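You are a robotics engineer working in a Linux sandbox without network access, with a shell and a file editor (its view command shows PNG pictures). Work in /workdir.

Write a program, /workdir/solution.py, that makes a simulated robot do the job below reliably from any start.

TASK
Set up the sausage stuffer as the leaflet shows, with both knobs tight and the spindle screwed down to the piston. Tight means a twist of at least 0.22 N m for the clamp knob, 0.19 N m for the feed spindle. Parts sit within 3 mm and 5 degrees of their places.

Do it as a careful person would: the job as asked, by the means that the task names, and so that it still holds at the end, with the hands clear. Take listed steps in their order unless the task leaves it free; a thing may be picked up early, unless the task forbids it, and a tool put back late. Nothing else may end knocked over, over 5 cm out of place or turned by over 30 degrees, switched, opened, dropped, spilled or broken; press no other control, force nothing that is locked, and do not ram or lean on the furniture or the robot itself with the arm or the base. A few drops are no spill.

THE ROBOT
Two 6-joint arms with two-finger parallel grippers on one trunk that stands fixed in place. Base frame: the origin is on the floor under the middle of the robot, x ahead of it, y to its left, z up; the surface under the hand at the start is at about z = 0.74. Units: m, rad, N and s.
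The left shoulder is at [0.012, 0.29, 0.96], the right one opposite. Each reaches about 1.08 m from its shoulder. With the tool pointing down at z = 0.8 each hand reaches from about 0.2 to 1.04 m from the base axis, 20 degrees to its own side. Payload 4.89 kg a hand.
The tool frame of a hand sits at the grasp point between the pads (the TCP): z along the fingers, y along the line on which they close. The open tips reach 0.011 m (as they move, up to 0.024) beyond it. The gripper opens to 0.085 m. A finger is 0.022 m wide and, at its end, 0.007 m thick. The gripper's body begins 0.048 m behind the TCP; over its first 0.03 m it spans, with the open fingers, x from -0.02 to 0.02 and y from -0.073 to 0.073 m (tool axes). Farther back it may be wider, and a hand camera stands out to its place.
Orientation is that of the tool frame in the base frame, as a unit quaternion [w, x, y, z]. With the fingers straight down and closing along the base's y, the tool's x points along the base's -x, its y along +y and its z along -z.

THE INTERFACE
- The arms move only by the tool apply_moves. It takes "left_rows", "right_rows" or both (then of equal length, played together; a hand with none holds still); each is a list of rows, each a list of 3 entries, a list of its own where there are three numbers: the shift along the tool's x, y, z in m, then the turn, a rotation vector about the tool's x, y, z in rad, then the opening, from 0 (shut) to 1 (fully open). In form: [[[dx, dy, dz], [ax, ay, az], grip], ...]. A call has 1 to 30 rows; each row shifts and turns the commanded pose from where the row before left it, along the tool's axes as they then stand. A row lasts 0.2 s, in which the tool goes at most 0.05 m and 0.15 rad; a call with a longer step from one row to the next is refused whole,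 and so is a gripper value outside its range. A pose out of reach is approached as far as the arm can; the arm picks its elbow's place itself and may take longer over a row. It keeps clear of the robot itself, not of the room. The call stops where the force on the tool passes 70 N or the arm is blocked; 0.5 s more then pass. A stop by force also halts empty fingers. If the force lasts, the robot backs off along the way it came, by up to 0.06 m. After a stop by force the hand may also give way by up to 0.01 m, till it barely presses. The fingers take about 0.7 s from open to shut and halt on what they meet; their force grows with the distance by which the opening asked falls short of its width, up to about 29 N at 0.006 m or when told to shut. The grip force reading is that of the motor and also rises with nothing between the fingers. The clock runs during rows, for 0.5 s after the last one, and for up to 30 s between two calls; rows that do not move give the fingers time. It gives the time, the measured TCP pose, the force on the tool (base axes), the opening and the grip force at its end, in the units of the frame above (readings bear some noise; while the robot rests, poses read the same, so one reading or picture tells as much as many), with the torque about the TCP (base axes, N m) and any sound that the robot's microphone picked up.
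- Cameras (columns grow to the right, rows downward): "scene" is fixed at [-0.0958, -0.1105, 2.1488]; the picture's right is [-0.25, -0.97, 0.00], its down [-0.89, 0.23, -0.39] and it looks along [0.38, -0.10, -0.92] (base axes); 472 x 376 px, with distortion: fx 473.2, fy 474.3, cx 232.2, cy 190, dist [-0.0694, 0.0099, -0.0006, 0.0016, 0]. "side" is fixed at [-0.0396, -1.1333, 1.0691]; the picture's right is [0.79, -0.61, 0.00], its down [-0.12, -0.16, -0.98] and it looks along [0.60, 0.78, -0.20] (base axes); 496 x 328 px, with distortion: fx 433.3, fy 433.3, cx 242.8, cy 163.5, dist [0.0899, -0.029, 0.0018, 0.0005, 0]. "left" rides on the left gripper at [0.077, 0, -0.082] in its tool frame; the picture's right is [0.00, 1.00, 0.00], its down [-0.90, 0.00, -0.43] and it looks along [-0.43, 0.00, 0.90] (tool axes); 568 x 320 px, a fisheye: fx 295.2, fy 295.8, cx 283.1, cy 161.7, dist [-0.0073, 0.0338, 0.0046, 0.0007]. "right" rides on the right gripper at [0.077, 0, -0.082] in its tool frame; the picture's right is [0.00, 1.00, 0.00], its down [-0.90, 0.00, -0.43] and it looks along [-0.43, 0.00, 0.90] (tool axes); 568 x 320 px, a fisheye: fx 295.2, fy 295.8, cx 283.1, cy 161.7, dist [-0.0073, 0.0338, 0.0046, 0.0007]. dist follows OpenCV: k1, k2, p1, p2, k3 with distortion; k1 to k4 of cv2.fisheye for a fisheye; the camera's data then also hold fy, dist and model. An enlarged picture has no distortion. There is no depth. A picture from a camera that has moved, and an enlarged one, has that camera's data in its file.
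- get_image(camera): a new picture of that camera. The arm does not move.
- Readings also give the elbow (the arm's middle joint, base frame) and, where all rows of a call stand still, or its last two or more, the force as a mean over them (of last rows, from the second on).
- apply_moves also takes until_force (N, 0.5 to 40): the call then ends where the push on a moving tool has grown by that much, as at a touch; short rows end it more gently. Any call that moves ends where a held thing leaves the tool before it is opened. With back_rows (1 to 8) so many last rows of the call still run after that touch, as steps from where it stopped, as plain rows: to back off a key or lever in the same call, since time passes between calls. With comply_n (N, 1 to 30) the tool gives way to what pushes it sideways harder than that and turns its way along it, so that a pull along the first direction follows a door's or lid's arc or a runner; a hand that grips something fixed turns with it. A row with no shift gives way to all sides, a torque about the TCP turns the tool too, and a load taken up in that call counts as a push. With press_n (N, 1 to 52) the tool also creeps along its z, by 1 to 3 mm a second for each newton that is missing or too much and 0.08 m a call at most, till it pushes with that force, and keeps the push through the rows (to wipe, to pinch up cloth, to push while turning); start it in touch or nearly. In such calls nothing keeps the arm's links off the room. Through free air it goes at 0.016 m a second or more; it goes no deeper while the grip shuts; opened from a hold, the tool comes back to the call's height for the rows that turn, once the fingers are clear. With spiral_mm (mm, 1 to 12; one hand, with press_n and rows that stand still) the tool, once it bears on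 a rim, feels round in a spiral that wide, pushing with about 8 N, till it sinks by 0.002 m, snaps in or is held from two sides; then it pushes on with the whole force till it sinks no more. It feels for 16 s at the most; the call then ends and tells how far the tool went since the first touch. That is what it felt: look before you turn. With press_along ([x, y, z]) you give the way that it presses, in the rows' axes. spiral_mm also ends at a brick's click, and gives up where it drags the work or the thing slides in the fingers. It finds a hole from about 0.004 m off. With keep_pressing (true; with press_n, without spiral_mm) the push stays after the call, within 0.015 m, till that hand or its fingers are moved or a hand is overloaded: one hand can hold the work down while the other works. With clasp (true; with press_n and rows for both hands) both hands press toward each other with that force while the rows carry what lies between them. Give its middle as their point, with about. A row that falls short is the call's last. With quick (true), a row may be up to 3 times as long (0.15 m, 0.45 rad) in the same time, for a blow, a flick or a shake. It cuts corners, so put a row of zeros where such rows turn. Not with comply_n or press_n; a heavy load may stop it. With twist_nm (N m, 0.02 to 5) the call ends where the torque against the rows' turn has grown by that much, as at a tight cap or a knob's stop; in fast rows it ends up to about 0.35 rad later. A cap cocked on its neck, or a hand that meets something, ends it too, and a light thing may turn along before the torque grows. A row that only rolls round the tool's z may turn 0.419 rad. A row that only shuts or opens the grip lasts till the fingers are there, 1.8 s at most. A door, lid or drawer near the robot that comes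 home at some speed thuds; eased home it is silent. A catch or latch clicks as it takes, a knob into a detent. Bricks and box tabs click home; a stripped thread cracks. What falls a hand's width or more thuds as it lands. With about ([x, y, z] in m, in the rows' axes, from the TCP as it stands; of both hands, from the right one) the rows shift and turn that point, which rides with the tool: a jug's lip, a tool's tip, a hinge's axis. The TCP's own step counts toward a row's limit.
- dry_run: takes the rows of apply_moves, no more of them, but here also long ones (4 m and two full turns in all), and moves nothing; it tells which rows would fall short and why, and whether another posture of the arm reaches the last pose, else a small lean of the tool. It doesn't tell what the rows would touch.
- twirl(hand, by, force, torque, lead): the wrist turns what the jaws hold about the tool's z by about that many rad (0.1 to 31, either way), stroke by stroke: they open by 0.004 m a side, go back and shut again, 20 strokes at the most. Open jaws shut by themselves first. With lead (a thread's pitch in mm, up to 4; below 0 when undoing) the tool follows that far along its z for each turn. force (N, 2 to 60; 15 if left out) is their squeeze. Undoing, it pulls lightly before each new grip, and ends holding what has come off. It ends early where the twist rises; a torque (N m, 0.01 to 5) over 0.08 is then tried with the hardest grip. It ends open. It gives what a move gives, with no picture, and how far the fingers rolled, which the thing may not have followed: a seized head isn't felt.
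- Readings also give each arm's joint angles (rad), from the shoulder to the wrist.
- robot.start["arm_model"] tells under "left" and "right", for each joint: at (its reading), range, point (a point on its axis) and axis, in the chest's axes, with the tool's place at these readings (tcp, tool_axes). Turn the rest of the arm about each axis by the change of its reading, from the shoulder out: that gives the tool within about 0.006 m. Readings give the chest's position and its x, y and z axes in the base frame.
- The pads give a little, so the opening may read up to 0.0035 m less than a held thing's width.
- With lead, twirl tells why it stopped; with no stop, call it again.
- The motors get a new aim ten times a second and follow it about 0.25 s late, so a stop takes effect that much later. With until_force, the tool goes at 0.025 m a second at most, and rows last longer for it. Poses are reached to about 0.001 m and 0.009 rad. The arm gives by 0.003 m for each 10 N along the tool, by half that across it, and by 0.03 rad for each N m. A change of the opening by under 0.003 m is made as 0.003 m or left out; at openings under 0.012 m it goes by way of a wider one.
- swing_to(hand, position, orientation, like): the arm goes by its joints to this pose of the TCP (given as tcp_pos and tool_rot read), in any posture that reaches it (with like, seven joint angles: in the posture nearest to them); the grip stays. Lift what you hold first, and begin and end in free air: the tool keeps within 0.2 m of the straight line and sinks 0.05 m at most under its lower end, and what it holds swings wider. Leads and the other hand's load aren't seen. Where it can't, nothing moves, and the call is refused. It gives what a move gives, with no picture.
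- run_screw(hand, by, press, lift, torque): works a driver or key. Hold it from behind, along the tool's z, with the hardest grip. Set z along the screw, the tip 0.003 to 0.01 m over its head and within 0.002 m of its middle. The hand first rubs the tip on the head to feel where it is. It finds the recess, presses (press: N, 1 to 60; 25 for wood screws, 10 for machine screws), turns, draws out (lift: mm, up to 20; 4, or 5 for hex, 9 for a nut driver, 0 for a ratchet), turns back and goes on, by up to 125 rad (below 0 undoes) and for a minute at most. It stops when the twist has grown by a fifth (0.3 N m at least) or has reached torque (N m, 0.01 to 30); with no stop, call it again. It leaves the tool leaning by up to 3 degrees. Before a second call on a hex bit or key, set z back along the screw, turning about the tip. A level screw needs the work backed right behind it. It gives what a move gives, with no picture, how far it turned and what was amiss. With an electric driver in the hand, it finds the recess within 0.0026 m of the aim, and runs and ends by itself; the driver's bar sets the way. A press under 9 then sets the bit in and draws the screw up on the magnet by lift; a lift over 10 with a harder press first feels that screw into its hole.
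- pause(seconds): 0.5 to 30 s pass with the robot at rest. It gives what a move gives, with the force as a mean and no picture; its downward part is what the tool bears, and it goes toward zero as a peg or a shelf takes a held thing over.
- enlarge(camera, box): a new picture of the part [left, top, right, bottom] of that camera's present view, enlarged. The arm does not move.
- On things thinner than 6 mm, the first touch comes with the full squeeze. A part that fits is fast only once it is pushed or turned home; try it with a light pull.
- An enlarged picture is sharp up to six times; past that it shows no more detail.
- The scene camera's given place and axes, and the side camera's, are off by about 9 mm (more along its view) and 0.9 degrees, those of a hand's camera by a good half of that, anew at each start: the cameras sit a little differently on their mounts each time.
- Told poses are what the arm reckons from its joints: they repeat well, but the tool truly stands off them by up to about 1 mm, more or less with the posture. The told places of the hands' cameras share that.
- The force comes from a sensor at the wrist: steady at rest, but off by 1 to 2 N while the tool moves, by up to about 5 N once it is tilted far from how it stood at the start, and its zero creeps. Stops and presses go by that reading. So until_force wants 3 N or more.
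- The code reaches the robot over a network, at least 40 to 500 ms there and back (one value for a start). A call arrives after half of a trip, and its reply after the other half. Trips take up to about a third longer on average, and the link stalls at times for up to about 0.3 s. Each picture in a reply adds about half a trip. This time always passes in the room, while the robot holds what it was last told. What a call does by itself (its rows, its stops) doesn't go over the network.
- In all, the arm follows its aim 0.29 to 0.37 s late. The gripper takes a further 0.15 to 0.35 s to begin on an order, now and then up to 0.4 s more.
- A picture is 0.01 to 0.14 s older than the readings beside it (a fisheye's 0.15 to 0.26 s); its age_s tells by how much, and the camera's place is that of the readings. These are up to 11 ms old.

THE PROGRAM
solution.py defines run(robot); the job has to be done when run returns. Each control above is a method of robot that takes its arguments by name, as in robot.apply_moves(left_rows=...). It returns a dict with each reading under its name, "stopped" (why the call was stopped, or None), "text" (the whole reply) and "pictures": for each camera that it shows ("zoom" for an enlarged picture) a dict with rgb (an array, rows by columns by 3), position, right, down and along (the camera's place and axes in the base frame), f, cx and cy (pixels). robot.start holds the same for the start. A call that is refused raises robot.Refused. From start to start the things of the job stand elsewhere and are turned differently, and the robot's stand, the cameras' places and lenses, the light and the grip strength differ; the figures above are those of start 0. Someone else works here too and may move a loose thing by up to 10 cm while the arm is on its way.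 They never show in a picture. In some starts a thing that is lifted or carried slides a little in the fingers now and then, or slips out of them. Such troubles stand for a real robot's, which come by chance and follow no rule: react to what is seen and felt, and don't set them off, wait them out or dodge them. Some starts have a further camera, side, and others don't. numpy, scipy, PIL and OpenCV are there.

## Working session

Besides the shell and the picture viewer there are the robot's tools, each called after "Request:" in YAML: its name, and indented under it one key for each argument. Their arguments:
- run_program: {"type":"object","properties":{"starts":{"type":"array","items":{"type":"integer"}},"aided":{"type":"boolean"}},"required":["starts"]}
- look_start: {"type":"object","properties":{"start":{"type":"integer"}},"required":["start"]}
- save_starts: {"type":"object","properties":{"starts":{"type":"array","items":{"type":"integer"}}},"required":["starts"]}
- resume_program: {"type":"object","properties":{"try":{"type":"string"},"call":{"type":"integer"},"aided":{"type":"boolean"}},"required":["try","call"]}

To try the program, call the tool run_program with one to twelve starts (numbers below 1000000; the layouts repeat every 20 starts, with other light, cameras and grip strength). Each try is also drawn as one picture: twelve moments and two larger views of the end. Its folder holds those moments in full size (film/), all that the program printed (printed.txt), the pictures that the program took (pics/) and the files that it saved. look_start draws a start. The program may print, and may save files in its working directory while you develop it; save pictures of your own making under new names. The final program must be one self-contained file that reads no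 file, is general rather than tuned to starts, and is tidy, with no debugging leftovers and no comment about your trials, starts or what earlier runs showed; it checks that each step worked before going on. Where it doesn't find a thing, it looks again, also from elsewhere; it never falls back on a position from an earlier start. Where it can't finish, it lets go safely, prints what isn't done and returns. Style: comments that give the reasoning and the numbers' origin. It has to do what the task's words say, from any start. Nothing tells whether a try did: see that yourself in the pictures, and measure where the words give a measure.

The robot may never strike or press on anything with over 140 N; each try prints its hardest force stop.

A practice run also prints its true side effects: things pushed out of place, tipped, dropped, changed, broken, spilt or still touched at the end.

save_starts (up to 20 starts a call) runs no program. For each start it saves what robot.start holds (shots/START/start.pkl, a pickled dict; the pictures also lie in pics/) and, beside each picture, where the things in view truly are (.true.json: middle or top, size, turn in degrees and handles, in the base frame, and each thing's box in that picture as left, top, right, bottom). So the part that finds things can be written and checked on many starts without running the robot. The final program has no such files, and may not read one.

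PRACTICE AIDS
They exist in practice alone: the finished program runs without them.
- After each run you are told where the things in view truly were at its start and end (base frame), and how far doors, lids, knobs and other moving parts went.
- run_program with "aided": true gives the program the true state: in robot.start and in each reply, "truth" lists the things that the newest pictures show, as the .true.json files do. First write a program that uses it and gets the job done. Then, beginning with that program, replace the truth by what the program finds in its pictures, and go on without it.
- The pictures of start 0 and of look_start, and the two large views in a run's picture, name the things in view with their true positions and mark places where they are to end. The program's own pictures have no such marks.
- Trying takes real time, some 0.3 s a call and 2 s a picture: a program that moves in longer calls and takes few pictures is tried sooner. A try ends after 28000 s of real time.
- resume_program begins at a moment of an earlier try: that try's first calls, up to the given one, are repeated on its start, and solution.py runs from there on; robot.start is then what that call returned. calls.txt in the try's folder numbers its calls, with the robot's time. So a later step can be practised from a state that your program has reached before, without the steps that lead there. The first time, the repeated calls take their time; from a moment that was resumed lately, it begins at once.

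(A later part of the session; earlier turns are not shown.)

```bash
cd /workdir && cat src/d_fit.py src/e_find.py
```

```text
# Colours are taken relative to the table's, which undoes each camera's cast. The blue-grey table then reads
# (1, 1, 1) times its shading, and log(red / blue) is 0 on it and 0.18 on anything white, black or steel.

def warmth(r, g, b):
    return np.log((r + 0.05) / (b + 0.05))


def ramp(value, low, high):
    return np.clip((value - low) / (high - low), 0, 1)


# For each look, the quantities that are higher inside a piece than around it, scaled to about grey levels.
# Any one of them may show the edge: black plastic, for one, shines as bright as the table in glancing light.
CONTRAST = {
    "red": lambda r, g, b: [140 * (r - g)],
    "white": lambda r, g, b: [140 * g, 300 * (r - b)],
    "bright": lambda r, g, b: [140 * g],
    "dark": lambda r, g, b: [-140 * g],
    "black": lambda r, g, b: [-50 * (r + g + b), 25 * ramp(warmth(r, g, b), 0, 0.2)],
    "steel": lambda r, g, b: [45 * ramp(warmth(r, g, b), -0.02, 0.18)],
    "thread": lambda r, g, b: [60 * ramp(b, 0.35, 0.75), -45 * ramp(warmth(r, g, b), 0.3, 0.7)],
    "brass": lambda r, g, b: [140 * (g - b)],
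    "bore": lambda r, g, b: [140 * (b - g)],
    "hole": lambda r, g, b: [140 * (0.5 * g - r)],
    "blue": lambda r, g, b: [140 * (b - r)],
}


class View:
    """An enlarged (pinhole) picture. `fix` leads from the camera's told pose to its true one."""

    def __init__(self, picture, told=None, fix=np.eye(4), hiders=(), table_colour=(1.0, 1.0, 1.0)):
        self.rgb = cv2.GaussianBlur(picture["rgb"].astype(np.float32), (0, 0), 0.8) / np.float32(table_colour)
        self.f, self.centre = picture["f"], np.array([picture["cx"], picture["cy"]])
        self.size = np.array(self.rgb.shape[1::-1])
        self.told, self.fix = camera_pose(picture) if told is None else told, fix
        self.hiders = list(hiders)

    @property
    def T(self):
        return self.told @ self.fix

    def pixels(self, rays):
        return self.f * rays[:, :2] / np.maximum(rays[:, 2:], 1e-3) + self.centre

    def project(self, points):
        return self.pixels(apply(inv(self.T), points))

    def holds(self, pixels, margin=0):
        return ((pixels >= margin) & (pixels <= self.size - 1 - margin)).all(-1)

    def footprint(self, z):
        """Where the picture's corners lie on a level plane, up to 0.55 m from under the camera."""
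        corners = np.array([[u, v] for u in (0, self.size[0]) for v in (0, self.size[1])])
        rays = np.column_stack([(corners - self.centre) / self.f, np.ones(4)]) @ self.T[:3, :3].T
        return self.T[:2, 3] + np.clip(rays[:, :2] * (self.T[2, 3] - z) / np.maximum(-rays[:, 2:], 0.05), -0.55, 0.55)

    def colours(self, pixels):
        x, y = np.moveaxis(np.atleast_3d(pixels).astype(np.float32), -1, 0)
        return cv2.remap(self.rgb, x, y, cv2.INTER_LINEAR, borderMode=cv2.BORDER_REPLICATE)

    def open_pixels(self):
        """False where the hiders (the camera's own fingers) are in the way, with 15 px to spare."""
        u, v = np.meshgrid(*(np.linspace(0, n - 1, n // 8) for n in self.size))
        rays = np.column_stack([(np.column_stack([u.ravel(), v.ravel()]) - self.centre) / self.f, np.ones(u.size)])
        free = in_sight(self.T[:3, 3], apply(self.T, rays), self.hiders)
        free = cv2.erode(free.reshape(u.shape).astype(np.uint8), np.ones((5, 5), np.uint8))
        return cv2.resize(free, tuple(self.size), interpolation=cv2.INTER_NEAREST)

    def outline(self, shape, T, spacing=5.0):
        """Visible outline points of a shape at T: in its own axes, their outward normals, their solids' numbers."""
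        to_camera = inv(self.T) @ T
        points, normals, owners = [np.zeros((0, 3))], [np.zeros((0, 2))], [np.zeros(0, int)]
        for number, solid in enumerate(shape):
            rays = apply(to_camera, solid.corners)
            if solid.look is None or rays[:, 2].min() < 0.02:
                continue
            flat = self.pixels(rays)
            loop = cv2.convexHull(flat.astype(np.float32), returnPoints=False).ravel()
            sides = flat[np.roll(loop, -1)] - flat[loop]
            lengths = np.linalg.norm(sides, axis=1)
            ends = np.cumsum(lengths)
            if cv2.contourArea(flat[loop].astype(np.float32)) < 1.5 * ends[-1]:
                continue        # under 4 px wide, as a mark seen edge on is
            count = int(np.clip(ends[-1] / spacing, 16, 400))
            along = (np.arange(count) + 0.5) * ends[-1] / count
            k = np.searchsorted(ends, along)
            back = ((ends[k] - along) / lengths[k])[:, None]
            points.append(solid.corners[loop[k]] * back + solid.corners[np.roll(loop, -1)[k]] * (1 - back))
            normals.append(unit(sides[k][:, ::-1] * (1, -1)))
            owners.append(np.full(count, number))
        points, normals, owners = np.vstack(points), np.vstack(normals), np.concatenate(owners)
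        seen = self.holds(self.pixels(apply(to_camera, points)), 3)
        points, normals, owners = points[seen], normals[seen], owners[seen]

        # A point is left out behind any other solid, and before one that looks the same (red bridge, red plate).
        scene = [(shape, T), *self.hiders]
        looks = np.array([str(solid.look) for solids, _ in scene for solid in solids])
        behind = entries(self.T[:3, 3], apply(T, points), scene)
        behind[owners, np.arange(len(owners))] = np.inf
        first = behind.min(0)
        seen = np.isinf(first) | ((first > -SKIN) & (looks[behind.argmin(0)] != looks[owners]))
        return points[seen], normals[seen], owners[seen]

    def edges(self, shape, T, reach):
        """Looks up to `reach` m to both sides of the outline for each piece's kind of edge.

        Returns the outline's points, normals and owners, the edge's offset along the normal (px) and its strength.
        """
        points, normals, owners = self.outline(shape, T)
        if len(points) == 0:
            return points, normals, owners, np.zeros(0), np.zeros(0)
        rays = apply(inv(self.T) @ T, points)
        reach = max(2.5, reach * self.f / np.median(rays[:, 2]))
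        steps = np.arange(-math.ceil(reach) - 2, math.ceil(reach) + 3)
        across = self.pixels(rays)[:, None] + steps[:, None] * normals[:, None]
        tangents = normals[:, None, ::-1] * (1, -1)
        colours = sum(self.colours(across + k * tangents) for k in (-1.5, 0, 1.5)) / 3
        fall, steps = np.zeros((len(points), len(steps) - 2)), steps[1:-1]
        for number in np.unique(owners):
            profiles = np.array(CONTRAST[shape[number].look](*np.moveaxis(colours[owners == number], -1, 0)))
            fall[owners == number] = (profiles[..., :-2] - profiles[..., 2:]).max(0)
        peaks = (fall[:, 1:-1] >= fall[:, :-2]) & (fall[:, 1:-1] >= fall[:, 2:])
        merit = np.sqrt(np.maximum(fall[:, 1:-1], 0)) * peaks * np.exp(-0.5 * (steps[1:-1] / reach) ** 2)
        rows, best = np.arange(len(points)), merit.argmax(1) + 1
        before, top, after = (fall[rows, best + k] for k in (-1, 0, 1))
        offsets = steps[best] + np.clip(0.5 * (after - before) / np.maximum(2 * top - before - after, 1e-6), -0.5, 0.5)
        return points, normals, owners, offsets, np.where(merit.max(1) > 0, top, 0.0)


def twist(values):
    return pose(values[:3]) @ turn(values[3:])


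def fit(shape, T, views, freedom, reach, camera_freedom=None):
    """Moves a shape from T until its outline lies on the pictures' edges.

    `freedom` is the spread allowed along and about the shape's own axes. With `camera_freedom`, the views' common
    camera correction is fitted too. Returns the pose and the share of the outline that found its edge.
    """
    first, first_fix = T, views[0].fix
    spread = np.r_[freedom, camera_freedom] if camera_freedom is not None else np.array(freedom, float)
    for stage in np.r_[reach * 0.72 ** np.arange(max(0, math.log(0.8 * MM / reach, 0.72))), [0.8 * MM] * 3]:
        rows, offsets, weights, scales = [], [], [], []
        for view in views:
            points, normals, _, offset, strength = view.edges(shape, T, stage)
            to_camera = inv(view.T) @ T
            rays = apply(to_camera, points)
            slope = view.f / rays[:, 2:] * np.column_stack([normals, -(normals * rays[:, :2]).sum(1) / rays[:, 2]])
            own = slope @ to_camera[:3, :3]
            rows.append(np.hstack([own, np.cross(points, own), -slope, -np.cross(rays, slope)])[:, :len(spread)])
            offsets.append(offset)
            weights.append(np.clip((strength - 4) / 12, 0, 1))
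            scales.append(np.maximum(0.7, 0.35 * stage * view.f / rays[:, 2]))
        J, offset, weight, scale = np.vstack(rows), *map(np.concatenate, (offsets, weights, scales))
        if weight.sum() < 10:
            return T, 0.0
        drift = np.concatenate([np.r_[D[:3, 3], rotvec(D)] for D in (inv(first) @ T, inv(first_fix) @ views[0].fix)])
        step = np.zeros(len(spread))
        for _ in range(4):
            # Neighbouring points err together, so each counts as good to only three times the robust scale.
            w = weight / (1 + ((offset - J @ step) / scale) ** 2) / (3 * scale) ** 2
            step = np.linalg.solve(J.T @ (J * w[:, None]) + np.diag(spread ** -2.0),
                                   J.T @ (w * offset) - drift[:len(spread)] / spread ** 2)
        T = T @ twist(step[:6])
        if camera_freedom is not None:
            fix = views[0].fix @ twist(step[6:])
            for view in views:
                view.fix = fix
    return T, float(np.mean((weight > 0.3) & (np.abs(offset - J @ step) < 2 * scale)))


# ----------------------------------------------------------------------------
# Finding things: colour templates on a top view give candidates, and the
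# outline fit confirms and refines them.
# ----------------------------------------------------------------------------

TABLE_Z = 0.74          # from the task's description


def lying(height, dip):
    """Rest pose of a long part whose z points along +x and down by `dip`, with its own x level."""
    return frame_from((0, 0, height), (math.cos(dip), 0, -math.sin(dip)), EY)


FLAT = (0.01, 0.01, 0.003, 0.003, 0.003, 0.2)       # stands flat on the table
ROUND = (0.01, 0.01, 0.003, 0.003, 0.003, 1e-4)     # the same, with no turn to be seen
LOOSE = (0.008, 0.008, 0.008, 0.15, 0.15, 0.2)      # may lean on the drying board

# How a thing rests; the height of its outline (m); the turn after which its template repeats (degrees); the colour
# of its surroundings; and its freedom in the fit.
Search = namedtuple("Search", "rest height period around freedom")
SEARCH = {
    "frame": Search(np.eye(4), 0.015, 180, "not red", FLAT),
    "barrel": Search(np.eye(4), 0.100, 0, "not red", ROUND),
    "bridge": Search(np.eye(4), 0.010, 180, "not red", FLAT),
    "piston": Search(np.eye(4), 0.012, 0, "ground", ROUND),
    "horn": Search(lying(0.020, 5 * DEG), 0.016, 360, "ground", LOOSE),
    "spindle": Search(lying(0.007, -6 * DEG), 0.014, 360, "ground", LOOSE),
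    "knob": Search(np.eye(4), 0.014, 0, "ground", FLAT),
    "fallen knob": Search(np.eye(4), 0.016, 0, "not knob", LOOSE),
    "fallen bridge": Search(np.eye(4), 0.018, 180, "not red", LOOSE),
    "board": Search(np.eye(4), 0.006, 180, "not blue", FLAT),
}

# Plainer shapes for some templates. Of the frame only the plate's border counts, since what stands on it shows
# elsewhere from every viewpoint; of the barrel only the meat, which also colours the inner wall; of a knob only its
# head. A knob that may lie any way up is just a spot of black and brass, and such a bridge a red stripe.
TEMPLATES = {"frame": [box((-99, 99), (-84, 74), (0, 15), "red"), lathe([(60, 0), (60, 16)])],
             "barrel": [lathe([(43, 0), (43, 99)]), disc(40, 100, "red")],
             "knob": SHAPES["knob"][:1],
             "fallen knob": [lathe([(17, 0), (17, 1)]), disc(9, 2, "knob")],
             "fallen bridge": [box((-88, 88), (-15, 15), (0, 1)), box((-84, 84), (-6, 6), (1, 2), "red")]}


def colour_maps(rgb):
    """How well each pixel (0 to 1) agrees with each look."""
    r, g, b = np.moveaxis(rgb, -1, 0)
    warm = warmth(r, g, b)
    red = ramp(np.log((r + 0.05) / (g + 0.05)), 0.25, 0.5)
    brass = ramp(np.log((g + 0.05) / (b + 0.05)), 0.4, 0.7)
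    blue = ramp(-warm, 0.15, 0.3)
    ground = 1 - ramp(warm, 0.06, 0.12)
    neutral = (1 - ground) * (1 - red) * (1 - brass)
    black = neutral * (1 - ramp(g, 0.8, 1.2))
    knob = np.maximum(black, brass * (1 - ramp(r - g, 0.6, 0.9)))
    return {"red": red, "not red": 1 - red, "blue": blue, "not blue": 1 - blue, "brass": brass,
            "ground": ground, "table": ground * (1 - blue), "steel": neutral, "bright": 1 - red,
            "white": neutral * ramp(g, 0.7, 1.0), "black": black, "knob": knob, "not knob": 1 - knob}


class TopView:
    """The colour maps of some pictures on a level plane, `cell` m to the pixel; rows run along y, columns along x."""

    def __init__(self, views, z, cell):
        spots = np.vstack([view.footprint(z) for view in views])
        self.corner, self.cell = spots.min(0), cell
        x, y = np.meshgrid(*(np.arange(low, high, cell) for low, high in zip(spots.min(0), spots.max(0))))
        sums, count = {}, np.zeros(x.shape, np.float32)
        for view in views:
            pixels = view.project(np.column_stack([x.ravel(), y.ravel(), np.full(x.size, z)])).reshape(*x.shape, 2)
            known = cv2.remap(view.open_pixels(), *np.moveaxis(pixels.astype(np.float32), -1, 0), cv2.INTER_NEAREST)
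            count += known
            for look, values in colour_maps(view.colours(pixels)).items():
                sums[look] = sums.get(look, 0) + values * known
        # What no picture shows counts neither for nor against a match.
        self.maps = {look: np.where(count > 0, total / np.maximum(count, 1), np.float32(0.45)) for look, total in sums.items()}

    def template(self, shape, T, around):
        """Masks by look for a shape seen from above; with `around`, also one for a band 6 to 14 mm outside it."""
        size = 2 * int(max(np.linalg.norm(apply(T, solid.corners)[:, :2], axis=1).max() for solid in shape) / self.cell) + 19
        fine = self.cell / 3
        labels = np.zeros((3 * size, 3 * size), np.uint8)
        looks = [None] + sorted({solid.look for solid in shape if solid.look in self.maps})
        for solid in sorted(shape, key=lambda s: apply(T, s.corners)[:, 2].max()):
            flat = np.int32(np.round(apply(T, solid.corners)[:, :2] / fine) + 3 * size // 2)
            cv2.fillConvexPoly(labels, cv2.convexHull(flat), 1 + (looks.index(solid.look) if solid.look in looks else 0))
        masks = [(look, labels == 1 + k) for k, look in enumerate(looks) if look]
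        if around:
            away = cv2.distanceTransform(np.uint8(labels == 0), cv2.DIST_L2, 3) * fine
            masks.append((around, (away > 0.006) & (away < 0.014)))
        # Cells on a mask's border count little, since the shape's tilt and the viewpoint shift it.
        masks = [(look, cv2.resize(np.float32(mask), (size, size), interpolation=cv2.INTER_AREA) ** 4) for look, mask in masks]
        return [(look, mask / mask.sum()) for look, mask in masks]

    def matches(self, shape, rest, yaws, around, count):
        """The best few (score, x and y, yaw), at least 3 cm apart. The mask that agrees least gives the score."""
        scores = [np.min([cv2.filter2D(self.maps[look], -1, mask, borderType=cv2.BORDER_CONSTANT)
                          for look, mask in self.template(shape, turn(EZ * yaw) @ rest, around)], axis=0) for yaw in yaws]
        best, which, found = np.max(scores, axis=0), np.argmax(scores, axis=0), []
        for _ in range(count):
            row, column = np.unravel_index(best.argmax(), best.shape)
            found.append((best[row, column], self.corner + self.cell * np.array([column, row]), yaws[which[row, column]]))
            cv2.circle(best, (int(column), int(row)), int(0.03 / self.cell), 0, -1)
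        return found


def tumbled(kind, T, height, turns):
    """A part laid on the table in each of these turns, with the point at `height` on its axis over the same spot."""
    corners = np.vstack([solid.corners for solid in SHAPES[kind]])
    rests = [pose(apply(T, height * EZ)) @ turned @ shift(z=-height) for turned in turns]
    return [moved(rest, (TABLE_Z - apply(rest, corners)[:, 2].min()) * EZ) for rest in rests]


def variants(name, T):
    """Poses that look alike in a template, and so all have to be tried in the fit."""
    if name in ("frame", "board"):
        return [T, T @ turn(EZ * math.pi)]
    if name == "knob":
        return [T @ turn(EZ * a * DEG) for a in (0, 15, 30)]
    if name == "fallen knob":
        # Upright, on its collar's rim and its head's edge, on a flat, or upside down.
        rests = (0, (0, 15, 30)), (49, range(0, 360, 30)), (90, range(0, 360, 30)), (180, (0, 15, 30))
        return [T] + tumbled("knob", T, KNOB_HEAD * MM, [turn(EZ * yaw * DEG) @ turn(EY * tilt * DEG) @ turn(EZ * 22.5 * DEG)
                                                         for tilt, yaws in rests for yaw in yaws])
    if name == "fallen bridge":
        return [T] + tumbled("bridge", T, 0.007, [turn(EZ * yaw_of(T)) @ turn(EX * roll * DEG) for roll in (0, 90, 180, 270)])
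    if name == "horn":
        return [T @ turn(EZ * a * DEG) for a in (0, -20, 20, 45)]
    if name == "spindle":
        return [T @ turn(EZ * a * DEG) for a in (-12, 12)]
    return [T]


def best_fit(shape, guesses, views, freedom, reach):
    """The fit that explains most: the length of outline that lies on edges, less the length that does not.

    The first guess is the likeliest, so another has to do better by 3 %.
    """
    def support(T, share):
        return (2 * share - 1) * sum(len(view.outline(shape, T)[0]) for view in views) if share > 0.5 else share - 0.5

    results = [fit(shape, T, views, freedom, reach) for T in guesses]
    return max(results, key=lambda result: support(*result) * (1.03 if result is results[0] else 1))


def find(name, shape, view):
    """All (quality, pose) of things of this name in the picture, the best first."""
    rest, height, period, around, freedom = SEARCH[name]
    top = TopView([view], TABLE_Z + height, 0.004 if name in ("frame", "board") else 0.002)
    yaws = np.arange(0, max(period, 1), 10) * DEG
    found = []
    for score, spot, yaw in top.matches(TEMPLATES.get(name, shape), rest, yaws, around, 4 if "knob" in name else 2):
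        if score > 0.5:
            T, share = best_fit(shape, variants(name, upright((*spot, TABLE_Z), yaw) @ rest), [view], freedom, 0.007)
            found.append((score * share, T))
    return sorted((item for item in found if item[0] > 0.3), key=lambda item: -item[0])


def find_leaflet(views):
    """(quality, pose) of the leaflet, by its lower edge: 0.42 m of white with table before it and beside it."""
    edge = [box((3, 11), (-205, 205), (0, 1), "steel"), box((-26, -6), (-210, 210), (0, 1), "ground"),
            *(box((-10, 4), (side * 222, side * 240), (0, 1), "table") for side in (-1, 1))]
    score, spot, yaw = TopView(views, TABLE_Z, 0.004).matches(edge, np.eye(4), np.arange(-45, 46, 2.5) * DEG, None, 1)[0]
    return score, upright((*spot, TABLE_Z), yaw)
```

```bash
cd /workdir && cat src/f_scene.py src/g_job.py
```

```text
# ----------------------------------------------------------------------------
# The things on the table, and the hands among them
# ----------------------------------------------------------------------------

# The tool's pose in the part's axes; the part's width there; how much less this grasp is liked (in mm of room);
# and how much wider than the part the fingers are as they come down.
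FINGER_ROOM = 0.020
Grasp = namedtuple("Grasp", "local width penalty opening", defaults=[0.0, FINGER_ROOM])
SLIDES = [np.eye(4), shift(z=0.005), shift(x=0.005), shift(x=-0.005), turn(EY * 8 * DEG), turn(-EY * 8 * DEG)]     # between the pads
WRIST = 0.242           # from the TCP back to the wrist's middle, by the arm's model


def cloud(shape, step):
    """Points on and just under the surface of a shape, about `step` m apart."""
    points = []
    for solid in shape:
        low, high = solid.corners.min(0), solid.corners.max(0)
        lines = [np.linspace(a, b, int((b - a) / step) + 2) for a, b in zip(low, high)]
        grid = np.stack(np.meshgrid(*lines), -1).reshape(-1, 3)
        depth = solid.distance(grid)
        points += [solid.corners[::1 + len(solid.corners) // 40], grid[(depth < 1e-6) & (depth > -step / 2)]]
    return np.vstack(points)


@functools.lru_cache(None)
def hand_shape(gap_mm):
    """The gripper's solids, of which the camera is the last, and points on them."""
    solids = [box(*sides) for sides in hand_boxes(gap_mm * MM)]
    return solids, np.vstack([cloud([solid], solid.radius / 3.5) for solid in solids])


class Thing:
    def __init__(self, kind, T=None):
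        self.kind, self.shape, self.T = kind, SHAPES[kind], T
        self.points = cloud(self.shape, 0.012)
        self.centre = (self.points.min(0) + self.points.max(0)) / 2
        self.radius = np.linalg.norm(self.points - self.centre, axis=1).max()
        self.fallen = False     # it has slipped from the fingers or been pushed by them, and may lie any way

    @property
    def middle(self):
        return apply(self.T, self.centre)

    @property
    def search_name(self):
        return f"fallen {self.kind}" if self.fallen and f"fallen {self.kind}" in SEARCH else self.kind

    @property
    def freedom(self):
        return LOOSE if self.fallen else SEARCH[self.kind].freedom

    def fit(self, views, reach):
        shape = SPINDLE_FROM_ABOVE if self.kind == "spindle" and self.T[2, 2] > 0.8 else self.shape
        guesses = variants(self.search_name, self.T) if self.kind in ("knob", "bridge") else [self.T]
        T, share = best_fit(shape, guesses, views, self.freedom, reach)
        return moved(T, EZ * max(0, TABLE_Z - apply(T, self.points)[:, 2].min())), share     # nothing is below the table

    def clearance(self, points, cap):
        """The least distance of the points from the thing, or `cap` if that is less."""
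        points = apply(inv(self.T), points[np.linalg.norm(points - self.middle, axis=1) < self.radius + cap])
        for solid in self.shape:
            near = points[np.linalg.norm(points - solid.middle, axis=1) < solid.radius + cap]
            cap = min(cap, solid.distance(near).min(initial=cap))
        return cap


class Hand(Arm):
    """An arm with its camera and what it holds. `things` are all things of the job."""

    def __init__(self, robot, side, things):
        super().__init__(robot, side)
        self.things = things
        self.lens = robot.start["pictures"][side]
        self.mount = inv(self.T) @ camera_pose(self.lens)
        self.fix, self.table_colour = np.eye(4), np.ones(3)
        self.held, self.hold, self.width = None, None, 0.0     # the thing in the fingers, its pose in the tool's axes

    @property
    def grasp(self):
        return Grasp(inv(self.hold), self.width)

    def play(self, rows, **options):
        """Runs rows, and makes sure that the load is still there and that only a wanted touch has stopped them."""
        super().play(rows, **options)
        if self.held and self.gap < 0.5 * self.width:
            thing, self.held, T = self.held, None, self.T @ self.hold
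            thing.T, thing.fallen = moved(T, EZ * (TABLE_Z - apply(T, thing.points)[:, 2].min())), True
            raise Failed(f"the {thing.kind} slipped out of the {self.side} hand")
        if self.stopped and not options:
            raise Failed(f"the {self.side} hand was stopped: {self.stopped}")

    def others(self, ignore=()):
        return [thing for thing in self.things if thing.T is not None and thing is not self.held and thing not in ignore]

    def hiders(self, wanted):
        """What may stand between the camera and the wanted thing."""
        middle = self.position if wanted is self.held else wanted.middle
        shapes = [(HIDING.get(thing.kind, thing.shape), thing.T) for thing in self.others([wanted])
                  if np.linalg.norm(thing.middle - middle) < thing.radius + 0.15]
        return shapes + ([(self.held.shape, self.T @ self.hold)] if self.held not in (None, wanted) else [])

    def picture(self, box):
        return self.robot.enlarge(camera=self.side, box=[int(v) for v in box])["pictures"]["zoom"]

    def view(self, picture):
        # The picture's axes have one digit more than the tool's quaternion. Its told place, though, wanders by 1 mm
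        # against the tool's, so the camera is placed from the tool.
        self.T = pose(self.position, (camera_pose(picture) @ inv(self.mount))[:3, :3])
        fingers = hand_shape(round(self.gap / MM))[0][:-1], self.T
        return View(picture, self.T @ self.mount, self.fix, [fingers], self.table_colour)

    def shoot(self, centre, radius, wanted=None):
        """An enlarged picture that takes in a ball, as far as the lens does."""
        ray = apply(inv(self.T @ self.mount @ self.fix), centre)
        pixels = lens_pixels(self.lens, ray + radius * unit(np.cross(ray, [EX, -EX, EY, -EY])))
        size = np.array(self.lens["rgb"].shape[1::-1])
        view = self.view(self.picture([*np.clip(pixels.min(0), 0, size - 60), *np.clip(pixels.max(0), 60, size)]))
        view.hiders += self.hiders(wanted) if wanted else []
        return view

    def clearance(self, poses, gap, ignore=(), cap=0.03, loaded=False):
        """How near the hand, and its load if `loaded`, comes to the things at these poses."""
        points = hand_shape(round(gap / MM))[1]
        if loaded and self.held:
            points = np.vstack([points, apply(self.hold, self.held.points)])
        points = np.vstack([apply(T, points) for T in poses])
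        return min([cap] + [thing.clearance(points, cap) for thing in self.others(ignore)])

    def posture(self, T):
        """Joint angles at T. None if it is out of reach, or leans so far that camera or wrist (60 mm) lack room."""
        q = self.joints.posture(T)
        if q is not None and T[2, 2] > -0.95:
            wrist = np.vstack([self.joints.forward(q)[1][3:5], apply(T, -WRIST * EZ)])
            room = min([wrist[:, 2].min() - TABLE_Z] + [thing.clearance(wrist, 0.1) for thing in self.others()])
            if room < 0.075 or apply(T, hand_shape(0)[0][-1].corners)[:, 2].min() < TABLE_Z + 0.01:
                return None
        return q

    def above(self, T, height):
        """T raised to a height, or as near to it as the arm reaches."""
        raised = (moved(T, rise * EZ) for rise in np.arange(height - T[2, 3], MM, -0.004))
        return next((P for P in raised if self.joints.posture(P) is not None), T)

    def way_to(self, goal):
        """A path up, across and down, at the lowest height that leaves 20 mm to everything, or failing that 8 mm.

        Nothing on the table overhangs the hand, so the upright legs are clear wherever their lower ends are.
        """
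        low, gap = min(self.T[2, 3], goal[2, 3]), max(self.gap, self.grip * MAX_GAP * (not self.held))
        if np.linalg.norm((goal - self.T)[:2, 3]) > 0.05:
            low = max(low, TABLE_Z + 0.14)      # over the barrel, the tallest loose part, wherever it may have been put
        if max(self.T[2, 2], goal[2, 2]) > -0.85:
            low = max(low, TABLE_Z + 0.22)      # a leaning tool's wrist hangs low, and it too has to clear the frame
        for room, height in itertools.product((0.02, 0.008), np.arange(low, 1.26, 0.02)):
            corners = [self.above(T, height) for T in (self.T, goal)]
            route = self.route(self.T, corners[0], self.q)
            route = route and self.route(*corners, route[1])
            if route:
                distance, angle = gap_between(*corners)
                count = 3 + int((distance + 0.1 * max(angle, abs(route[0]))) / room)
                if self.clearance(between(*corners, route[0], np.linspace(0, 1, count)), gap, loaded=True) > room:
                    poses = self.path([T for T, end in zip(corners, (self.T, goal)) if T is not end] + [goal])
                    if poses and self.confirms(poses):
                        return poses
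        return None

    def travel(self, goals):
        """Goes to the first of the goals to which there is a way, and returns it."""
        for goal in goals:
            poses = self.posture(goal) is not None and self.way_to(goal)
            if poses:
                self.play(self.rows_through(poses) + [self.row()] * 2)
                return goal
        raise Failed(f"the {self.side} hand finds no way to where it has to go")

    def take(self, thing, grasp):
        """Comes down the last 0.04 m by feel, and grips."""
        goal = thing.T @ grasp.local
        self.aim_gap(grasp.width + grasp.opening)
        self.move(goal @ shift(z=-0.04), rest=4)
        self.move(goal, speed=0.005, until_force=6)
        arrived = gap_between(self.T, goal)[0] < 0.003
        if arrived:
            self.set_gap(0)
        if not arrived or abs(self.gap - grasp.width) > min(0.004, 0.45 * grasp.width):
            self.set_gap(grasp.width + grasp.opening)
            self.move(self.T @ shift(z=-0.04), speed=0.02)
            thing.fallen = True
            raise Failed(f"the fingers {'missed' if arrived else 'met something on their way to'} the {thing.kind}")
        self.held, self.hold, self.width = thing, inv(self.T) @ thing.T, grasp.width
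        if thing.kind in ("horn", "spindle"):
            # The flat pads turn a round shaft square to the line on which they close.
            axis = self.hold[:3, 2]
            self.hold = turn(swing(axis, axis * (1, 0, 1))) @ self.hold

    def measure_hold(self):
        """Fits the held part in the tool's axes, and returns the share of its outline that was found.

        The pads leave it free only to slide and turn between them. So the search keeps to that plane, and only the
        last fit, which takes up the camera's own error, may leave it.
        """
        thing = self.held
        view = self.shoot(apply(self.T @ self.hold, thing.centre), thing.radius + 0.008, thing)
        freedom = np.r_[0.004, 0.002, 0.004, 0.02, 0.1, 0.02]
        if thing.kind in ("horn", "spindle"):
            freedom[3 + np.abs(self.hold[:3, 2]).argmax()] = 0.15
        shape = SPINDLE_FROM_ABOVE if thing.kind == "spindle" and self.hold[2, 2] < -0.8 else thing.shape
        shape = placed(shape, self.hold)
        T, _ = best_fit(shape, [self.T @ slide for slide in SLIDES], [view], freedom * (1, 0.1, 1, 0.5, 1, 1), 0.004)
        T, share = fit(shape, T, [view], freedom, 0.001)
        if share > 0.5:
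            self.hold = inv(self.T) @ T @ self.hold
        return share

    def let_go(self):
        """Opens a little, notes where the part now is, and draws the fingers straight back."""
        self.held.T, self.held = self.T @ self.hold, None
        self.set_gap(self.width + 0.012)
        back = 0.045 if self.path([self.T @ shift(z=-0.05)]) else 0.03
        self.move(self.T @ shift(z=-back), speed=0.02, rest=0)


# ----------------------------------------------------------------------------
# Looking
# ----------------------------------------------------------------------------

# Two halves of a hand camera's picture above the fingers, and the places (x, y) from which each hand overlooks its
# half of the table. At this height the fingertips are 0.18 m above the leaflet, the tallest thing.
SURVEY_BOXES = ((40, 0, 330, 215), (238, 0, 528, 215))
SURVEY_PLACES = {"right": ((0.72, -0.28), (0.48, -0.28)), "left": ((0.72, 0.26), (0.48, 0.26))}
SURVEY_HEIGHT = 1.2
SURVEY_SHIFTS = ((0, 0), (0.05, 0.08), (-0.05, -0.08))     # each further overview is taken from elsewhere


def table_colour(views):
    """The median colour over the middle of the table, most of which is bare."""
    x, y = np.meshgrid(np.linspace(0.45, 0.95, 50), np.linspace(-0.55, 0.45, 100))
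    points = np.column_stack([x.ravel(), y.ravel(), np.full(x.size, TABLE_Z)])
    pixels = [view.project(points) for view in views]
    return np.median(np.vstack([view.colours(p[view.holds(p)][None])[0] for view, p in zip(views, pixels)]), axis=0)


def table_outline(views, things):
    """An upright prism round the things and round all spots that look like bare table for 0.06 m to each side."""
    top = TopView(views, TABLE_Z, 0.01)
    bare = cv2.erode(np.uint8(top.maps["table"] > 0.8), np.ones((13, 13), np.uint8))
    spots = np.vstack([top.corner + top.cell * np.argwhere(bare.T), [thing.middle[:2] for thing in things]])
    return Solid([(*spot / MM, z) for spot in spots[ConvexHull(spots).vertices] for z in (-1000, 2000)])


class Workplace:
    def __init__(self, robot):
        self.robot = robot
        self.things = [Thing(kind) for kind in
                       ("frame", "board", "barrel", "bridge", "piston", "horn", "spindle", "knob", "knob", "leaflet")]
        (self.frame, self.board, self.barrel, self.bridge, self.piston, self.horn, self.spindle,
         *self.knobs, self.leaflet) = self.things
        self.parts = self.things[2:-1]
        self.hands = self.left, self.right = [Hand(robot, side, self.things) for side in ("left", "right")]
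        self.fitted = []        # the parts that sit on the frame
        self.space = Thing("work space")
        self.shifts, self.overviews = itertools.cycle(SURVEY_SHIFTS), {}

    def other(self, hand):
        return self.left if hand is self.right else self.right

    def parking(self, hand):
        """Out of the other hand's way. The left one stays 0.38 m from the frame, well short of the wall beside it."""
        y = -0.6 if hand is self.right else 0.28 if self.frame.T is None else max(0.28, self.frame.T[1, 3] + 0.38)
        return tool_down((0.42, y, SURVEY_HEIGHT), math.pi)

    def park(self, hand):
        if gap_between(hand.T, self.parking(hand))[0] > 0.01:
            hand.travel([self.parking(hand)])

    def overview(self):
        """Pictures of the whole table, in colours relative to the table's."""
        views, aside = [], np.array(next(self.shifts))
        for hand in self.hands:
            if self.frame.T is None:
                hand.move(tool_down((*hand.position[:2], SURVEY_HEIGHT), math.pi), rest=0)
            else:
                self.park(hand)
        for hand in self.hands:
            taken = []
            for place in SURVEY_PLACES[hand.side]:
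                hand.move(tool_down((*(place + aside), SURVEY_HEIGHT), math.pi), rest=2)
                taken += [hand.view(hand.picture(box)) for box in SURVEY_BOXES]
            colour = table_colour(taken)
            hand.table_colour = hand.table_colour * colour
            for view in taken:
                view.rgb /= np.float32(colour)
            self.overviews[hand] = taken
            views += taken
        return views

    def survey(self):
        """Finds everything that is not yet put together."""
        views = self.overview()
        self.leaflet.T = find_leaflet(views)[1]
        for thing in self.things[:-1]:
            if not (self.fitted and thing in [self.frame, *self.fitted]):
                self.recognise(thing, views)
        missing = [thing.kind for thing in self.things if thing.T is None]
        if missing:
            raise Failed(f"not seen: {', '.join(missing)}")
        self.table = table_outline(views, self.things)

    def refine_survey(self):
        """Once the cameras are calibrated, all the overview's pictures agree, and together they also show heights."""
        for hand, views in self.overviews.items():
            for view in views:
                view.fix = hand.fix
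        for thing in (self.board, *self.parts):
            T, share = fit(thing.shape, thing.T, sum(self.overviews.values(), []), thing.freedom, 0.012)
            if share > 0.4:
                thing.T = T

    def recognise(self, thing, views):
        """Takes the best match that is not some other part (the spindle's hub, for one, looks like a knob)."""
        rivals = [other for other in self.parts if thing.kind == "knob" and other is not thing and other.T is not None]
        matches = [match for view in views for match in find(thing.search_name, thing.shape, view)]
        for _, T in sorted(matches, key=lambda match: -match[0]):
            if all(other.clearance(apply(T, [thing.centre]), 0.02) > 0.006 for other in rivals):
                thing.T = T
                return True
        return False

    def lookouts(self, hand, thing, distance, rolls=(0, 90, -90)):
        """Poses that aim the tool at a thing: those with the freest view first, and of these the near and upright."""
        outward = unit(np.r_[(thing.middle - hand.joints.points[0])[:2], 0])
        points, hiders = apply(thing.T, thing.points[::3]), hand.hiders(thing)
        poses = []
        for back, lean in itertools.product((distance, distance + 0.08), np.array([0, 15, -15, 30]) * DEG):
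            z = math.sin(lean) * outward - math.cos(lean) * EZ
            poses += [frame_from(thing.middle - back * z, z, -outward) @ turn(EZ * roll * DEG) for roll in rolls]
        poses.sort(key=lambda T: -round(3 * in_sight((T @ hand.mount)[:3, 3], points, hiders).mean()))
        return (T for T in poses if hand.clearance([T], MAX_GAP, loaded=True) > 0.02)

    def calibrate(self, hand):
        """Finds how the hand's camera truly sits, from four pictures of the frame.

        Between the first three only the last joint turns, so the arm's own errors are the same in all of them.
        The fourth, from 0.1 m aside, shows how the camera is turned about that joint's axis.
        """
        self.park(self.other(hand))
        middle = self.frame.T[:3, 3] + 0.02 * EZ
        first = hand.travel(self.lookouts(hand, self.frame, 0.215, rolls=[0]))
        views = []
        for roll in (0, 115, -115):
            hand.move(first @ turn(EZ * roll * DEG), rest=2)
            views.append(hand.shoot(middle, 0.16))
        hand.travel(sorted((hand.T @ shift(y=y) for y in (0.1, -0.1)), key=lambda T: T[0, 3]))
        views.append(hand.shoot(middle, 0.16))
        T = fit(self.frame.shape, self.frame.T, views[:1], (0.02, 0.02, 0.01, 0.02, 0.02, 0.1), 0.012)[0]
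        self.frame.T, share = fit(self.frame.shape, upright((*T[:2, 3], TABLE_Z), yaw_of(T)), views,
                                  (0.02, 0.02, 1e-4, 0.002, 0.002, 0.1), 0.015, camera_freedom=(0.008,) * 3 + (0.012,) * 3)
        if share < 0.5:
            self.search(hand, self.frame)
            raise Failed("the frame is not where it was")
        hand.fix = views[0].fix

    def check(self, hand, thing, reach, earlier=()):
        """Fits a thing in a new picture. Returns all its pictures so far, or none if it is not where it was."""
        view = hand.shoot(thing.middle, thing.radius + 0.025, thing)
        T, share = thing.fit([view], reach)
        if share < 0.5:
            return []
        thing.T = T
        if earlier:
            # Pictures from elsewhere tell the distance better, provided that they show the thing at the same place.
            T, joint_share = thing.fit([view, *earlier], reach)
            if joint_share > max(0.5, share - 0.2):
                thing.T = T
                return [view, *earlier]
        return [view]

    def locate(self, hand, thing):
        """Fits a thing from 0.16 m above it, after searching for it if it is not where it was."""
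        self.park(self.other(hand))
        hand.aim_gap(MAX_GAP)
        for _ in range(3):
            first = hand.travel(self.lookouts(hand, thing, 0.16))
            views = self.check(hand, thing, 0.012)
            if views and thing.freedom is LOOSE:
                # It may lean on something. A quarter turn moves the camera by 0.11 m, which shows its height.
                hand.travel(T for T in self.lookouts(hand, thing, 0.16) if gap_between(T, first)[1] > 60 * DEG)
                views = self.check(hand, thing, 0.008, views)
            if views:
                return views
            self.search(hand, thing)
        raise Failed(f"the {thing.kind} is not clear to see")

    def search(self, hand, thing):
        """Looks for a thing 0.12 m round its last place, and then all over the table."""
        hand.travel(self.lookouts(hand, thing, 0.3))
        if not self.recognise(thing, [hand.shoot(thing.middle, thing.radius + 0.12)]):
            if not self.recognise(thing, self.overview()):
                raise Failed(f"the {thing.kind} is nowhere to be seen")
            self.park(self.other(hand))
```

```bash
cd /workdir && cat src/h_pick.py
```

```text
# ----------------------------------------------------------------------------
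# Taking parts up, handing them over and putting them down
# ----------------------------------------------------------------------------

def grasp_at(point, z, x, width, depth, penalty=0.0):
    """Fingers along z whose tips, shut on `width`, reach `depth` past the point (all in mm)."""
    tcp = np.array(point) * MM + unit(z) * (depth * MM - fingertips(width * MM))
    return Grasp(frame_from(tcp, z, x), width * MM, penalty)


def level(degrees):
    return np.array([math.cos(degrees * DEG), math.sin(degrees * DEG), 0])


# The grasps by which screws are turned. The spindle is taken by its hub, with the handle between the fingers. Turned
# by 30 degrees, the handle leaves the camera a view of the screw and is about to bear on the pads' edges.
SCREW_GRASPS = {"knob": [grasp_at((0, 0, 20), -EZ, level(a + 22.5), 31.4, 14) for a in range(0, 360, 45)],
                "spindle": [grasp_at((0, 0, 108), -EZ, level(a - 30), 30, 21) for a in (0, 180)]}


def grasps(kind, T):
    """The ways to take a part up that lies at T."""
    down = -T[2, :3]
    bearing = math.atan2(down[1], down[0]) / DEG
    if kind == "frame":
        return [grasp_at((0, -61, SLOT_TOP), -EZ, side * EY, 48, 22) for side in (-1, 1)]      # by the outlet's block
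    if kind == "barrel":
        # Wider than the jaws, so it is pinched by its wall; the tips stay 6 mm above the meat.
        return [grasp_at(41.5 * level(a) + 100 * EZ, -EZ, level(a + side), 4, 22)
                for a in range(0, 360, 20) for side in (90, -90)]
    if kind == "piston":
        return [grasp_at((0, 0, 32), -EZ, level(a), 26, 14) for a in range(0, 360, 20)]
    if kind == "bridge":
        # One that has tumbled is taken off its middle, which leaves the other hand room to take it over.
        places = (0, -20, 20) if T[2, 2] > 0.7 else (-28, 28)
        z = max((EZ, -EZ, EY, -EY), key=lambda axis: axis @ down)
        height, width, depth = (14, 34, 11) if z[2] else (34, 14, 24)
        return [grasp_at((x, 0, 7) - z * height / 2, z, side * EX, width, depth, abs(x) / 4) for side in (1, -1) for x in places]
    if kind == "knob":
        # One that has tumbled is taken from straight above, by any two flats that stand upright.
        flats = [y for y in (level(a + 22.5) for a in range(0, 360, 45)) if abs(y @ down) < 0.3 and T[2, 2] < 0.9]
        return SCREW_GRASPS[kind] + [grasp_at(KNOB_HEAD * EZ, down - y * (y @ down), np.cross(y, down), 31.4, depth, 8 - depth)
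                                     for y in flats for depth in (8, 5.5, 3.5)]
    if kind == "spindle":
        return SCREW_GRASPS[kind] if T[2, 2] > 0.8 else [
            grasp_at((0, 0, z), level(bearing), side * EZ, 14, depth, abs(z - 52) / 4 + 7 - depth)
            for z in (52, 44, 60, 36, 68, 28, 20) for side in (1, -1) for depth in (7, 5)]
    # The horn's flange has to stand square in its slot. If the horn lies rolled, the tool leans by that much in
    # all: a share of it now, the rest at the slot.
    square = 90 * round(bearing / 90)
    found = [grasp_at((0, 0, z), level(square + share * (bearing - square)), side * EZ, 18, depth,
                      abs(z - 45) / 6 + 8 - depth + abs((share - 0.5) * (bearing - square)) / 4 + 12 * (side > 0))
             for z in (45, 35, 65) for side in (1, -1) for depth in (8, 5) for share in (0, 0.5, 1)]
    return [Grasp(g.local @ turn(EZ * a * DEG), g.width, g.penalty + abs(a) / 2) for g in found for a in (0, -8, 8)]


def leaning(grasp, angle):
    """The grasp tipped about the line on which the fingers close, with their leading corners as deep as before."""
    corner = shift(x=math.copysign(0.011, -angle), z=fingertips(grasp.width))
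    return grasp._replace(local=grasp.local @ corner @ turn(EY * angle) @ inv(corner))


def anyhow(hand, grasp):
    return True


class Picker(Workplace):
    def finger_room(self, hand, thing, T, grasp, opening):
        """The room round the open hand, up to 12 mm, on a part at T. The fingers fit into the barrel with it."""
        inside = self.barrel.clearance(apply(T, [thing.centre]), 0.01) < 0
        poses = [T @ grasp.local @ shift(z=z) for z in (0, -0.02, -0.045)]
        return hand.clearance(poses, grasp.width + opening, [thing, self.barrel] if inside else [thing], cap=0.012)

    def open_grasps(self, hand, thing, T):
        """The grasps on a part at T that are in reach and clear of everything, the roomiest first.

        Only where there are none, as close by the frame, does the tool lean away or do the fingers open less.
        """
        options = []
        for opening, leans in itertools.product((FINGER_ROOM, 0.008), ((0,), (22, -22), (35, -35))):
            for grasp, lean in itertools.product(grasps(thing.kind, T), leans):
                grasp = leaning(grasp, lean * DEG)._replace(opening=opening)
                tool = T @ grasp.local
                fingers = np.vstack([hand_shape(round((grasp.width + more) / MM))[1] for more in (0, opening)])
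                q = hand.posture(tool) if apply(tool, fingers)[:, 2].min() > TABLE_Z + MM else None
                if q is not None and hand.posture(tool @ shift(z=-0.1)) is not None:
                    room = self.finger_room(hand, thing, T, grasp, opening)
                    if room > 0:
                        options.append((min(room / MM, 10) - grasp.penalty - 0.5 * abs(q[5]), grasp))
            if options:
                break
        return [grasp for _, grasp in sorted(options, key=lambda item: -item[0])]

    def choice(self, thing, T, tests, hands):
        """The hand and grasp that pass the first test that any do, the nearer hand first; else that hand and None."""
        hands = sorted(hands, key=lambda hand: np.linalg.norm(hand.joints.points[0] - T[:3, 3]))
        options = functools.lru_cache(None)(lambda hand: self.open_grasps(hand, thing, T))
        return next(((hand, grasp) for suits in tests for hand in hands for grasp in options(hand) if suits(hand, grasp)),
                    (hands[0], None))

    def seize(self, thing, *tests):
        """Looks from 0.16 m and again from just above the grasp, and grips. Returns the hand; None if none can."""
        looker = self.choice(thing, thing.T, tests, self.hands)[0]
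        views = self.locate(looker, thing)
        hand, grasp = self.choice(thing, thing.T, tests, self.hands)
        if grasp is None:
            return None
        if hand is not looker:
            # Each arm has its own errors, so it goes by its own pictures.
            views = self.locate(hand, thing)
        hand.travel([thing.T @ grasp.local @ shift(z=-0.05)])
        if not self.check(hand, thing, 0.004, views):
            self.search(hand, thing)
            raise Failed(f"the {thing.kind} was moved")
        grasp = self.choice(thing, thing.T, tests, [hand])[1]
        if grasp is None:
            return None
        if gap_between(hand.T, thing.T @ grasp.local @ shift(z=-0.05))[1] > 0.1:
            hand.travel([thing.T @ grasp.local @ shift(z=-0.05)])
        hand.take(thing, grasp)
        return hand

    def way_out(self, hand):
        """The poses by which the held part is drawn out from under the fitted horn; none if it does not lie there."""
        def caught(T):
            rising = [apply(moved(T, z * EZ) @ hand.hold, hand.held.points) for z in np.arange(0, 0.05, 0.008)]
            return self.horn.clearance(np.vstack(rising), 0.01) < 0.003

        if self.horn not in self.fitted or not caught(hand.T):
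            return []
        low = moved(hand.T, 0.002 * EZ)
        for distance, bearing in itertools.product((0.02, 0.04, 0.06), range(0, 360, 45)):
            way = [moved(low, step * level(bearing)) for step in np.arange(0.01, distance + MM, 0.01)]
            if not caught(way[-1]) and hand.clearance(way, hand.gap, loaded=True) > 0:
                return [low, way[-1]]
        return []

    def lift(self, hand):
        """Raises the held part by 0.05 m, and lays it back if it no longer sits in the fingers as it was taken.

        The screws are not judged so, since the fingers may hide most of them.
        """
        thing, way = hand.held, self.way_out(hand)
        low = way[-1] if way else hand.T
        hand.move(*way, moved(low, 0.05 * EZ), speed=0.015, rest=2)
        if thing.kind not in SCREW_GRASPS and hand.measure_hold() < 0.35:
            hand.move(low, speed=0.002, rest=0, until_force=4)
            hand.let_go()
            thing.fallen = True
            raise Failed(f"the {thing.kind} has turned in the fingers")

    def fetch(self, thing, *tests):
        """Takes a part up, unless a hand has it already."""
        for hand in self.hands:
            if hand.held is thing:
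                return hand
        hand = self.seize(thing, *tests)
        if hand:
            self.lift(hand)
        return hand

    def meeting(self, giver, thing, grasp, holds):
        """Where the other hand can take a part over by one of `holds`: the part's pose and that grasp, or None.

        Both tools lean in alike from their own sides: by 45 degrees if the grasps are square to each other, and
        level if they face each other. The more they lean, the higher they meet, since the wrists then hang lower.
        """
        def open_to(hand, tool):
            q = hand.posture(tool)
            return q is not None and hand.clearance([tool], 0.05, [thing]) >= 0.03 and hand.route(tool, self.parking(hand), q)

        taker, side = self.other(giver), 1 if giver is self.right else -1
        spots = sorted(itertools.product((0.5, 0.6, 0.7), (-0.24, -0.12, 0, 0.12)),
                       key=lambda p: 0.1 * side * p[1] - min(np.linalg.norm(p - self.frame.middle[:2]), 0.25))
        for hold in holds:
            a, b = grasp.local[:3, 2], hold.local[:3, 2]
            points = apply(inv(grasp.local) @ hold.local, hand_shape(round((hold.width + FINGER_ROOM) / MM))[1])
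            if a @ b > 0.8 or min(solid.distance(points).min() for solid in hand_shape(round(grasp.width / MM))[0]) < 0.002:
                continue
            own = frame_from(thing.centre, a - b, a + b if a @ b > -0.9 else -grasp.local[:3, 0])
            height = TABLE_Z + 0.22 - 0.21 * min(0, a @ b)
            for bearing, spot in itertools.product((90, 60, 120), spots):
                T = frame_from((*spot, height), side * level(bearing), -EZ) @ inv(own)
                if all(open_to(hand, T @ g.local @ shift(z=z)) for hand, g in ((giver, grasp), (taker, hold)) for z in (0, -0.1)):
                    return T, hold
        return None

    def hand_over(self, giver, T, hold):
        thing, taker = giver.held, self.other(giver)
        self.park(taker)
        giver.travel([T @ inv(giver.hold)])
        giver.measure_hold()
        thing.T = giver.T @ giver.hold
        taker.aim_gap(hold.width + FINGER_ROOM)
        taker.travel([thing.T @ hold.local @ shift(z=-0.1)])
        taker.take(thing, hold)
        giver.let_go()
        self.park(giver)
        return taker

    def free_spots(self, hand, near):
        """Poses for the held part on bare table: the nearest first, but all the roomy ones before the others.

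        The part is turned as it hangs from an upright tool, and then set level if that takes less than 37 degrees.
        The spots keep 0.12 m more from the table's left edge, where the forearm would come near the wall.
        """
        thing = hand.held
        others = hand.others() + [self.space]
        places = [p for p in itertools.product(np.arange(0.36, 0.9, 0.03), np.arange(-0.5, 0.5, 0.03), [TABLE_Z])
                  if self.table.distance(np.array([p, p + 0.12 * EY])).max() < 0]
        places.sort(key=lambda p: np.linalg.norm((p - near)[:2]))
        for room, place, yaw in itertools.product((0.045, 0.02), places, (0, 90, -90, 180)):
            T = tool_down((0, 0, 0), yaw_of(hand.T) + yaw * DEG) @ hand.hold
            tilt = wrap(angle_between(T[:3, 2], EZ), 90 * DEG)
            T = turn(unit(np.cross(T[:3, 2], EZ)) * tilt) @ T if abs(tilt) < 37 * DEG else T
            T = moved(T, place - np.r_[apply(T, thing.centre)[:2], apply(T, thing.points)[:, 2].min()])
            if (all(other.clearance(apply(T, thing.points[::3]), room) >= room for other in others)
                    and hand.posture(T @ inv(hand.hold)) is not None
                    and self.finger_room(hand, thing, T, hand.grasp, FINGER_ROOM) > 0.008):
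                yield T

    def put_down(self, hand, near, good=lambda T: True):
        """Lowers the held part by feel onto a free spot that is `good`."""
        if hand.held is self.spindle and hand.hold[2, 2] < -0.8:
            # Held by its hub it cannot be laid flat, so it goes back to the other hand first.
            meeting = self.meeting(hand, self.spindle, hand.grasp, grasps("spindle", SEARCH["spindle"].rest))
            if meeting is None:
                raise Failed("the spindle cannot be laid down")
            hand = self.hand_over(hand, *meeting)
        hand.measure_hold()
        spots = filter(good, itertools.islice(self.free_spots(hand, near), 80))
        above = hand.travel(moved(T @ inv(hand.hold), 0.025 * EZ) for T in spots)
        hand.move(moved(above, -0.035 * EZ), speed=0.002, rest=0, until_force=4)
        if not hand.stopped:
            raise Failed(f"the {hand.held.kind} has not touched the table")
        hand.let_go()

    def set_aside(self, thing):
        hand = self.fetch(thing, anyhow)
        if hand is None:
            raise Failed(f"no hand can move the {thing.kind}")
        self.put_down(hand, hand.position)

    def seatings(self, hand, thing, grasp, targets):
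        """The targets at which the hand can set the part down, held so, and let go: the roomiest first.

        The last joint should then be near its middle, or for a screw near its lower end, with a long stroke ahead.
        """
        wrist = -2.6 if thing.kind in SCREW_GRASPS else 0.0
        found = []
        for target in targets:
            tool = target @ grasp.local
            q = hand.posture(tool) if angle_between(tool[:3, 2], -EZ) < (47 if thing is self.horn else 20) * DEG else None
            # On its way there the part may have to pass over the frame's studs.
            rise = max(0.022, TABLE_Z + STUD_TOP * MM + 0.008 - apply(target, thing.points)[:, 2].min())
            if q is not None and hand.posture(moved(tool, rise * EZ)) is not None:
                room = self.finger_room(hand, thing, target, grasp, 0.012)
                if room > 0.002:
                    found.append((room / MM - abs(hand.joints.roll(q) - wrist), target))
        return [target for _, target in sorted(found, key=lambda item: -item[0])]

    def bring(self, thing, targets):
        """Returns a hand that holds the part so that it can set it on one of the targets.

        That is the hand that takes it up, or the other one after a hand-over (the lying spindle, a tumbled knob or
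        bridge). Where neither will do, the part is first carried toward the middle, between the arms.
        """
        def direct(hand, grasp):
            return self.seatings(hand, thing, grasp, targets)

        @functools.lru_cache(None)
        def holds(hand):
            upright_grasps = grasps(thing.kind, targets[0]) if thing.kind in ("knob", "spindle", "bridge") else []
            return [grasp for grasp in upright_grasps if direct(hand, grasp)]

        def handed(hand, grasp):
            return self.meeting(hand, thing, grasp, holds(self.other(hand)))

        if thing.fallen and np.linalg.norm((thing.middle - apply(targets[0], thing.centre))[:2]) < 0.01:
            thing.T = targets[0]    # it slipped right above its place, so it is looked for there first
        for _ in range(3):
            hand = self.fetch(thing, direct, handed, anyhow)
            if hand is None:
                loose = [other for other in self.parts if other is not thing and other not in self.fitted]
                hemming = [other for other in loose if other.clearance(apply(thing.T, thing.points), 0.06) < 0.06]
                if not hemming:
                    raise Failed(f"no hand finds a hold on the {thing.kind}")
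                self.set_aside(min(hemming, key=lambda other: np.linalg.norm(other.middle - thing.middle)))
            elif direct(hand, hand.grasp):
                return hand
            elif meeting := handed(hand, hand.grasp):
                return self.hand_over(hand, *meeting)
            else:
                self.put_down(hand, np.array([0.55, 0, TABLE_Z]), lambda T: self.choice(thing, T, (direct, handed), self.hands)[1])
        raise Failed(f"no hand can carry the {thing.kind} to its place")
```

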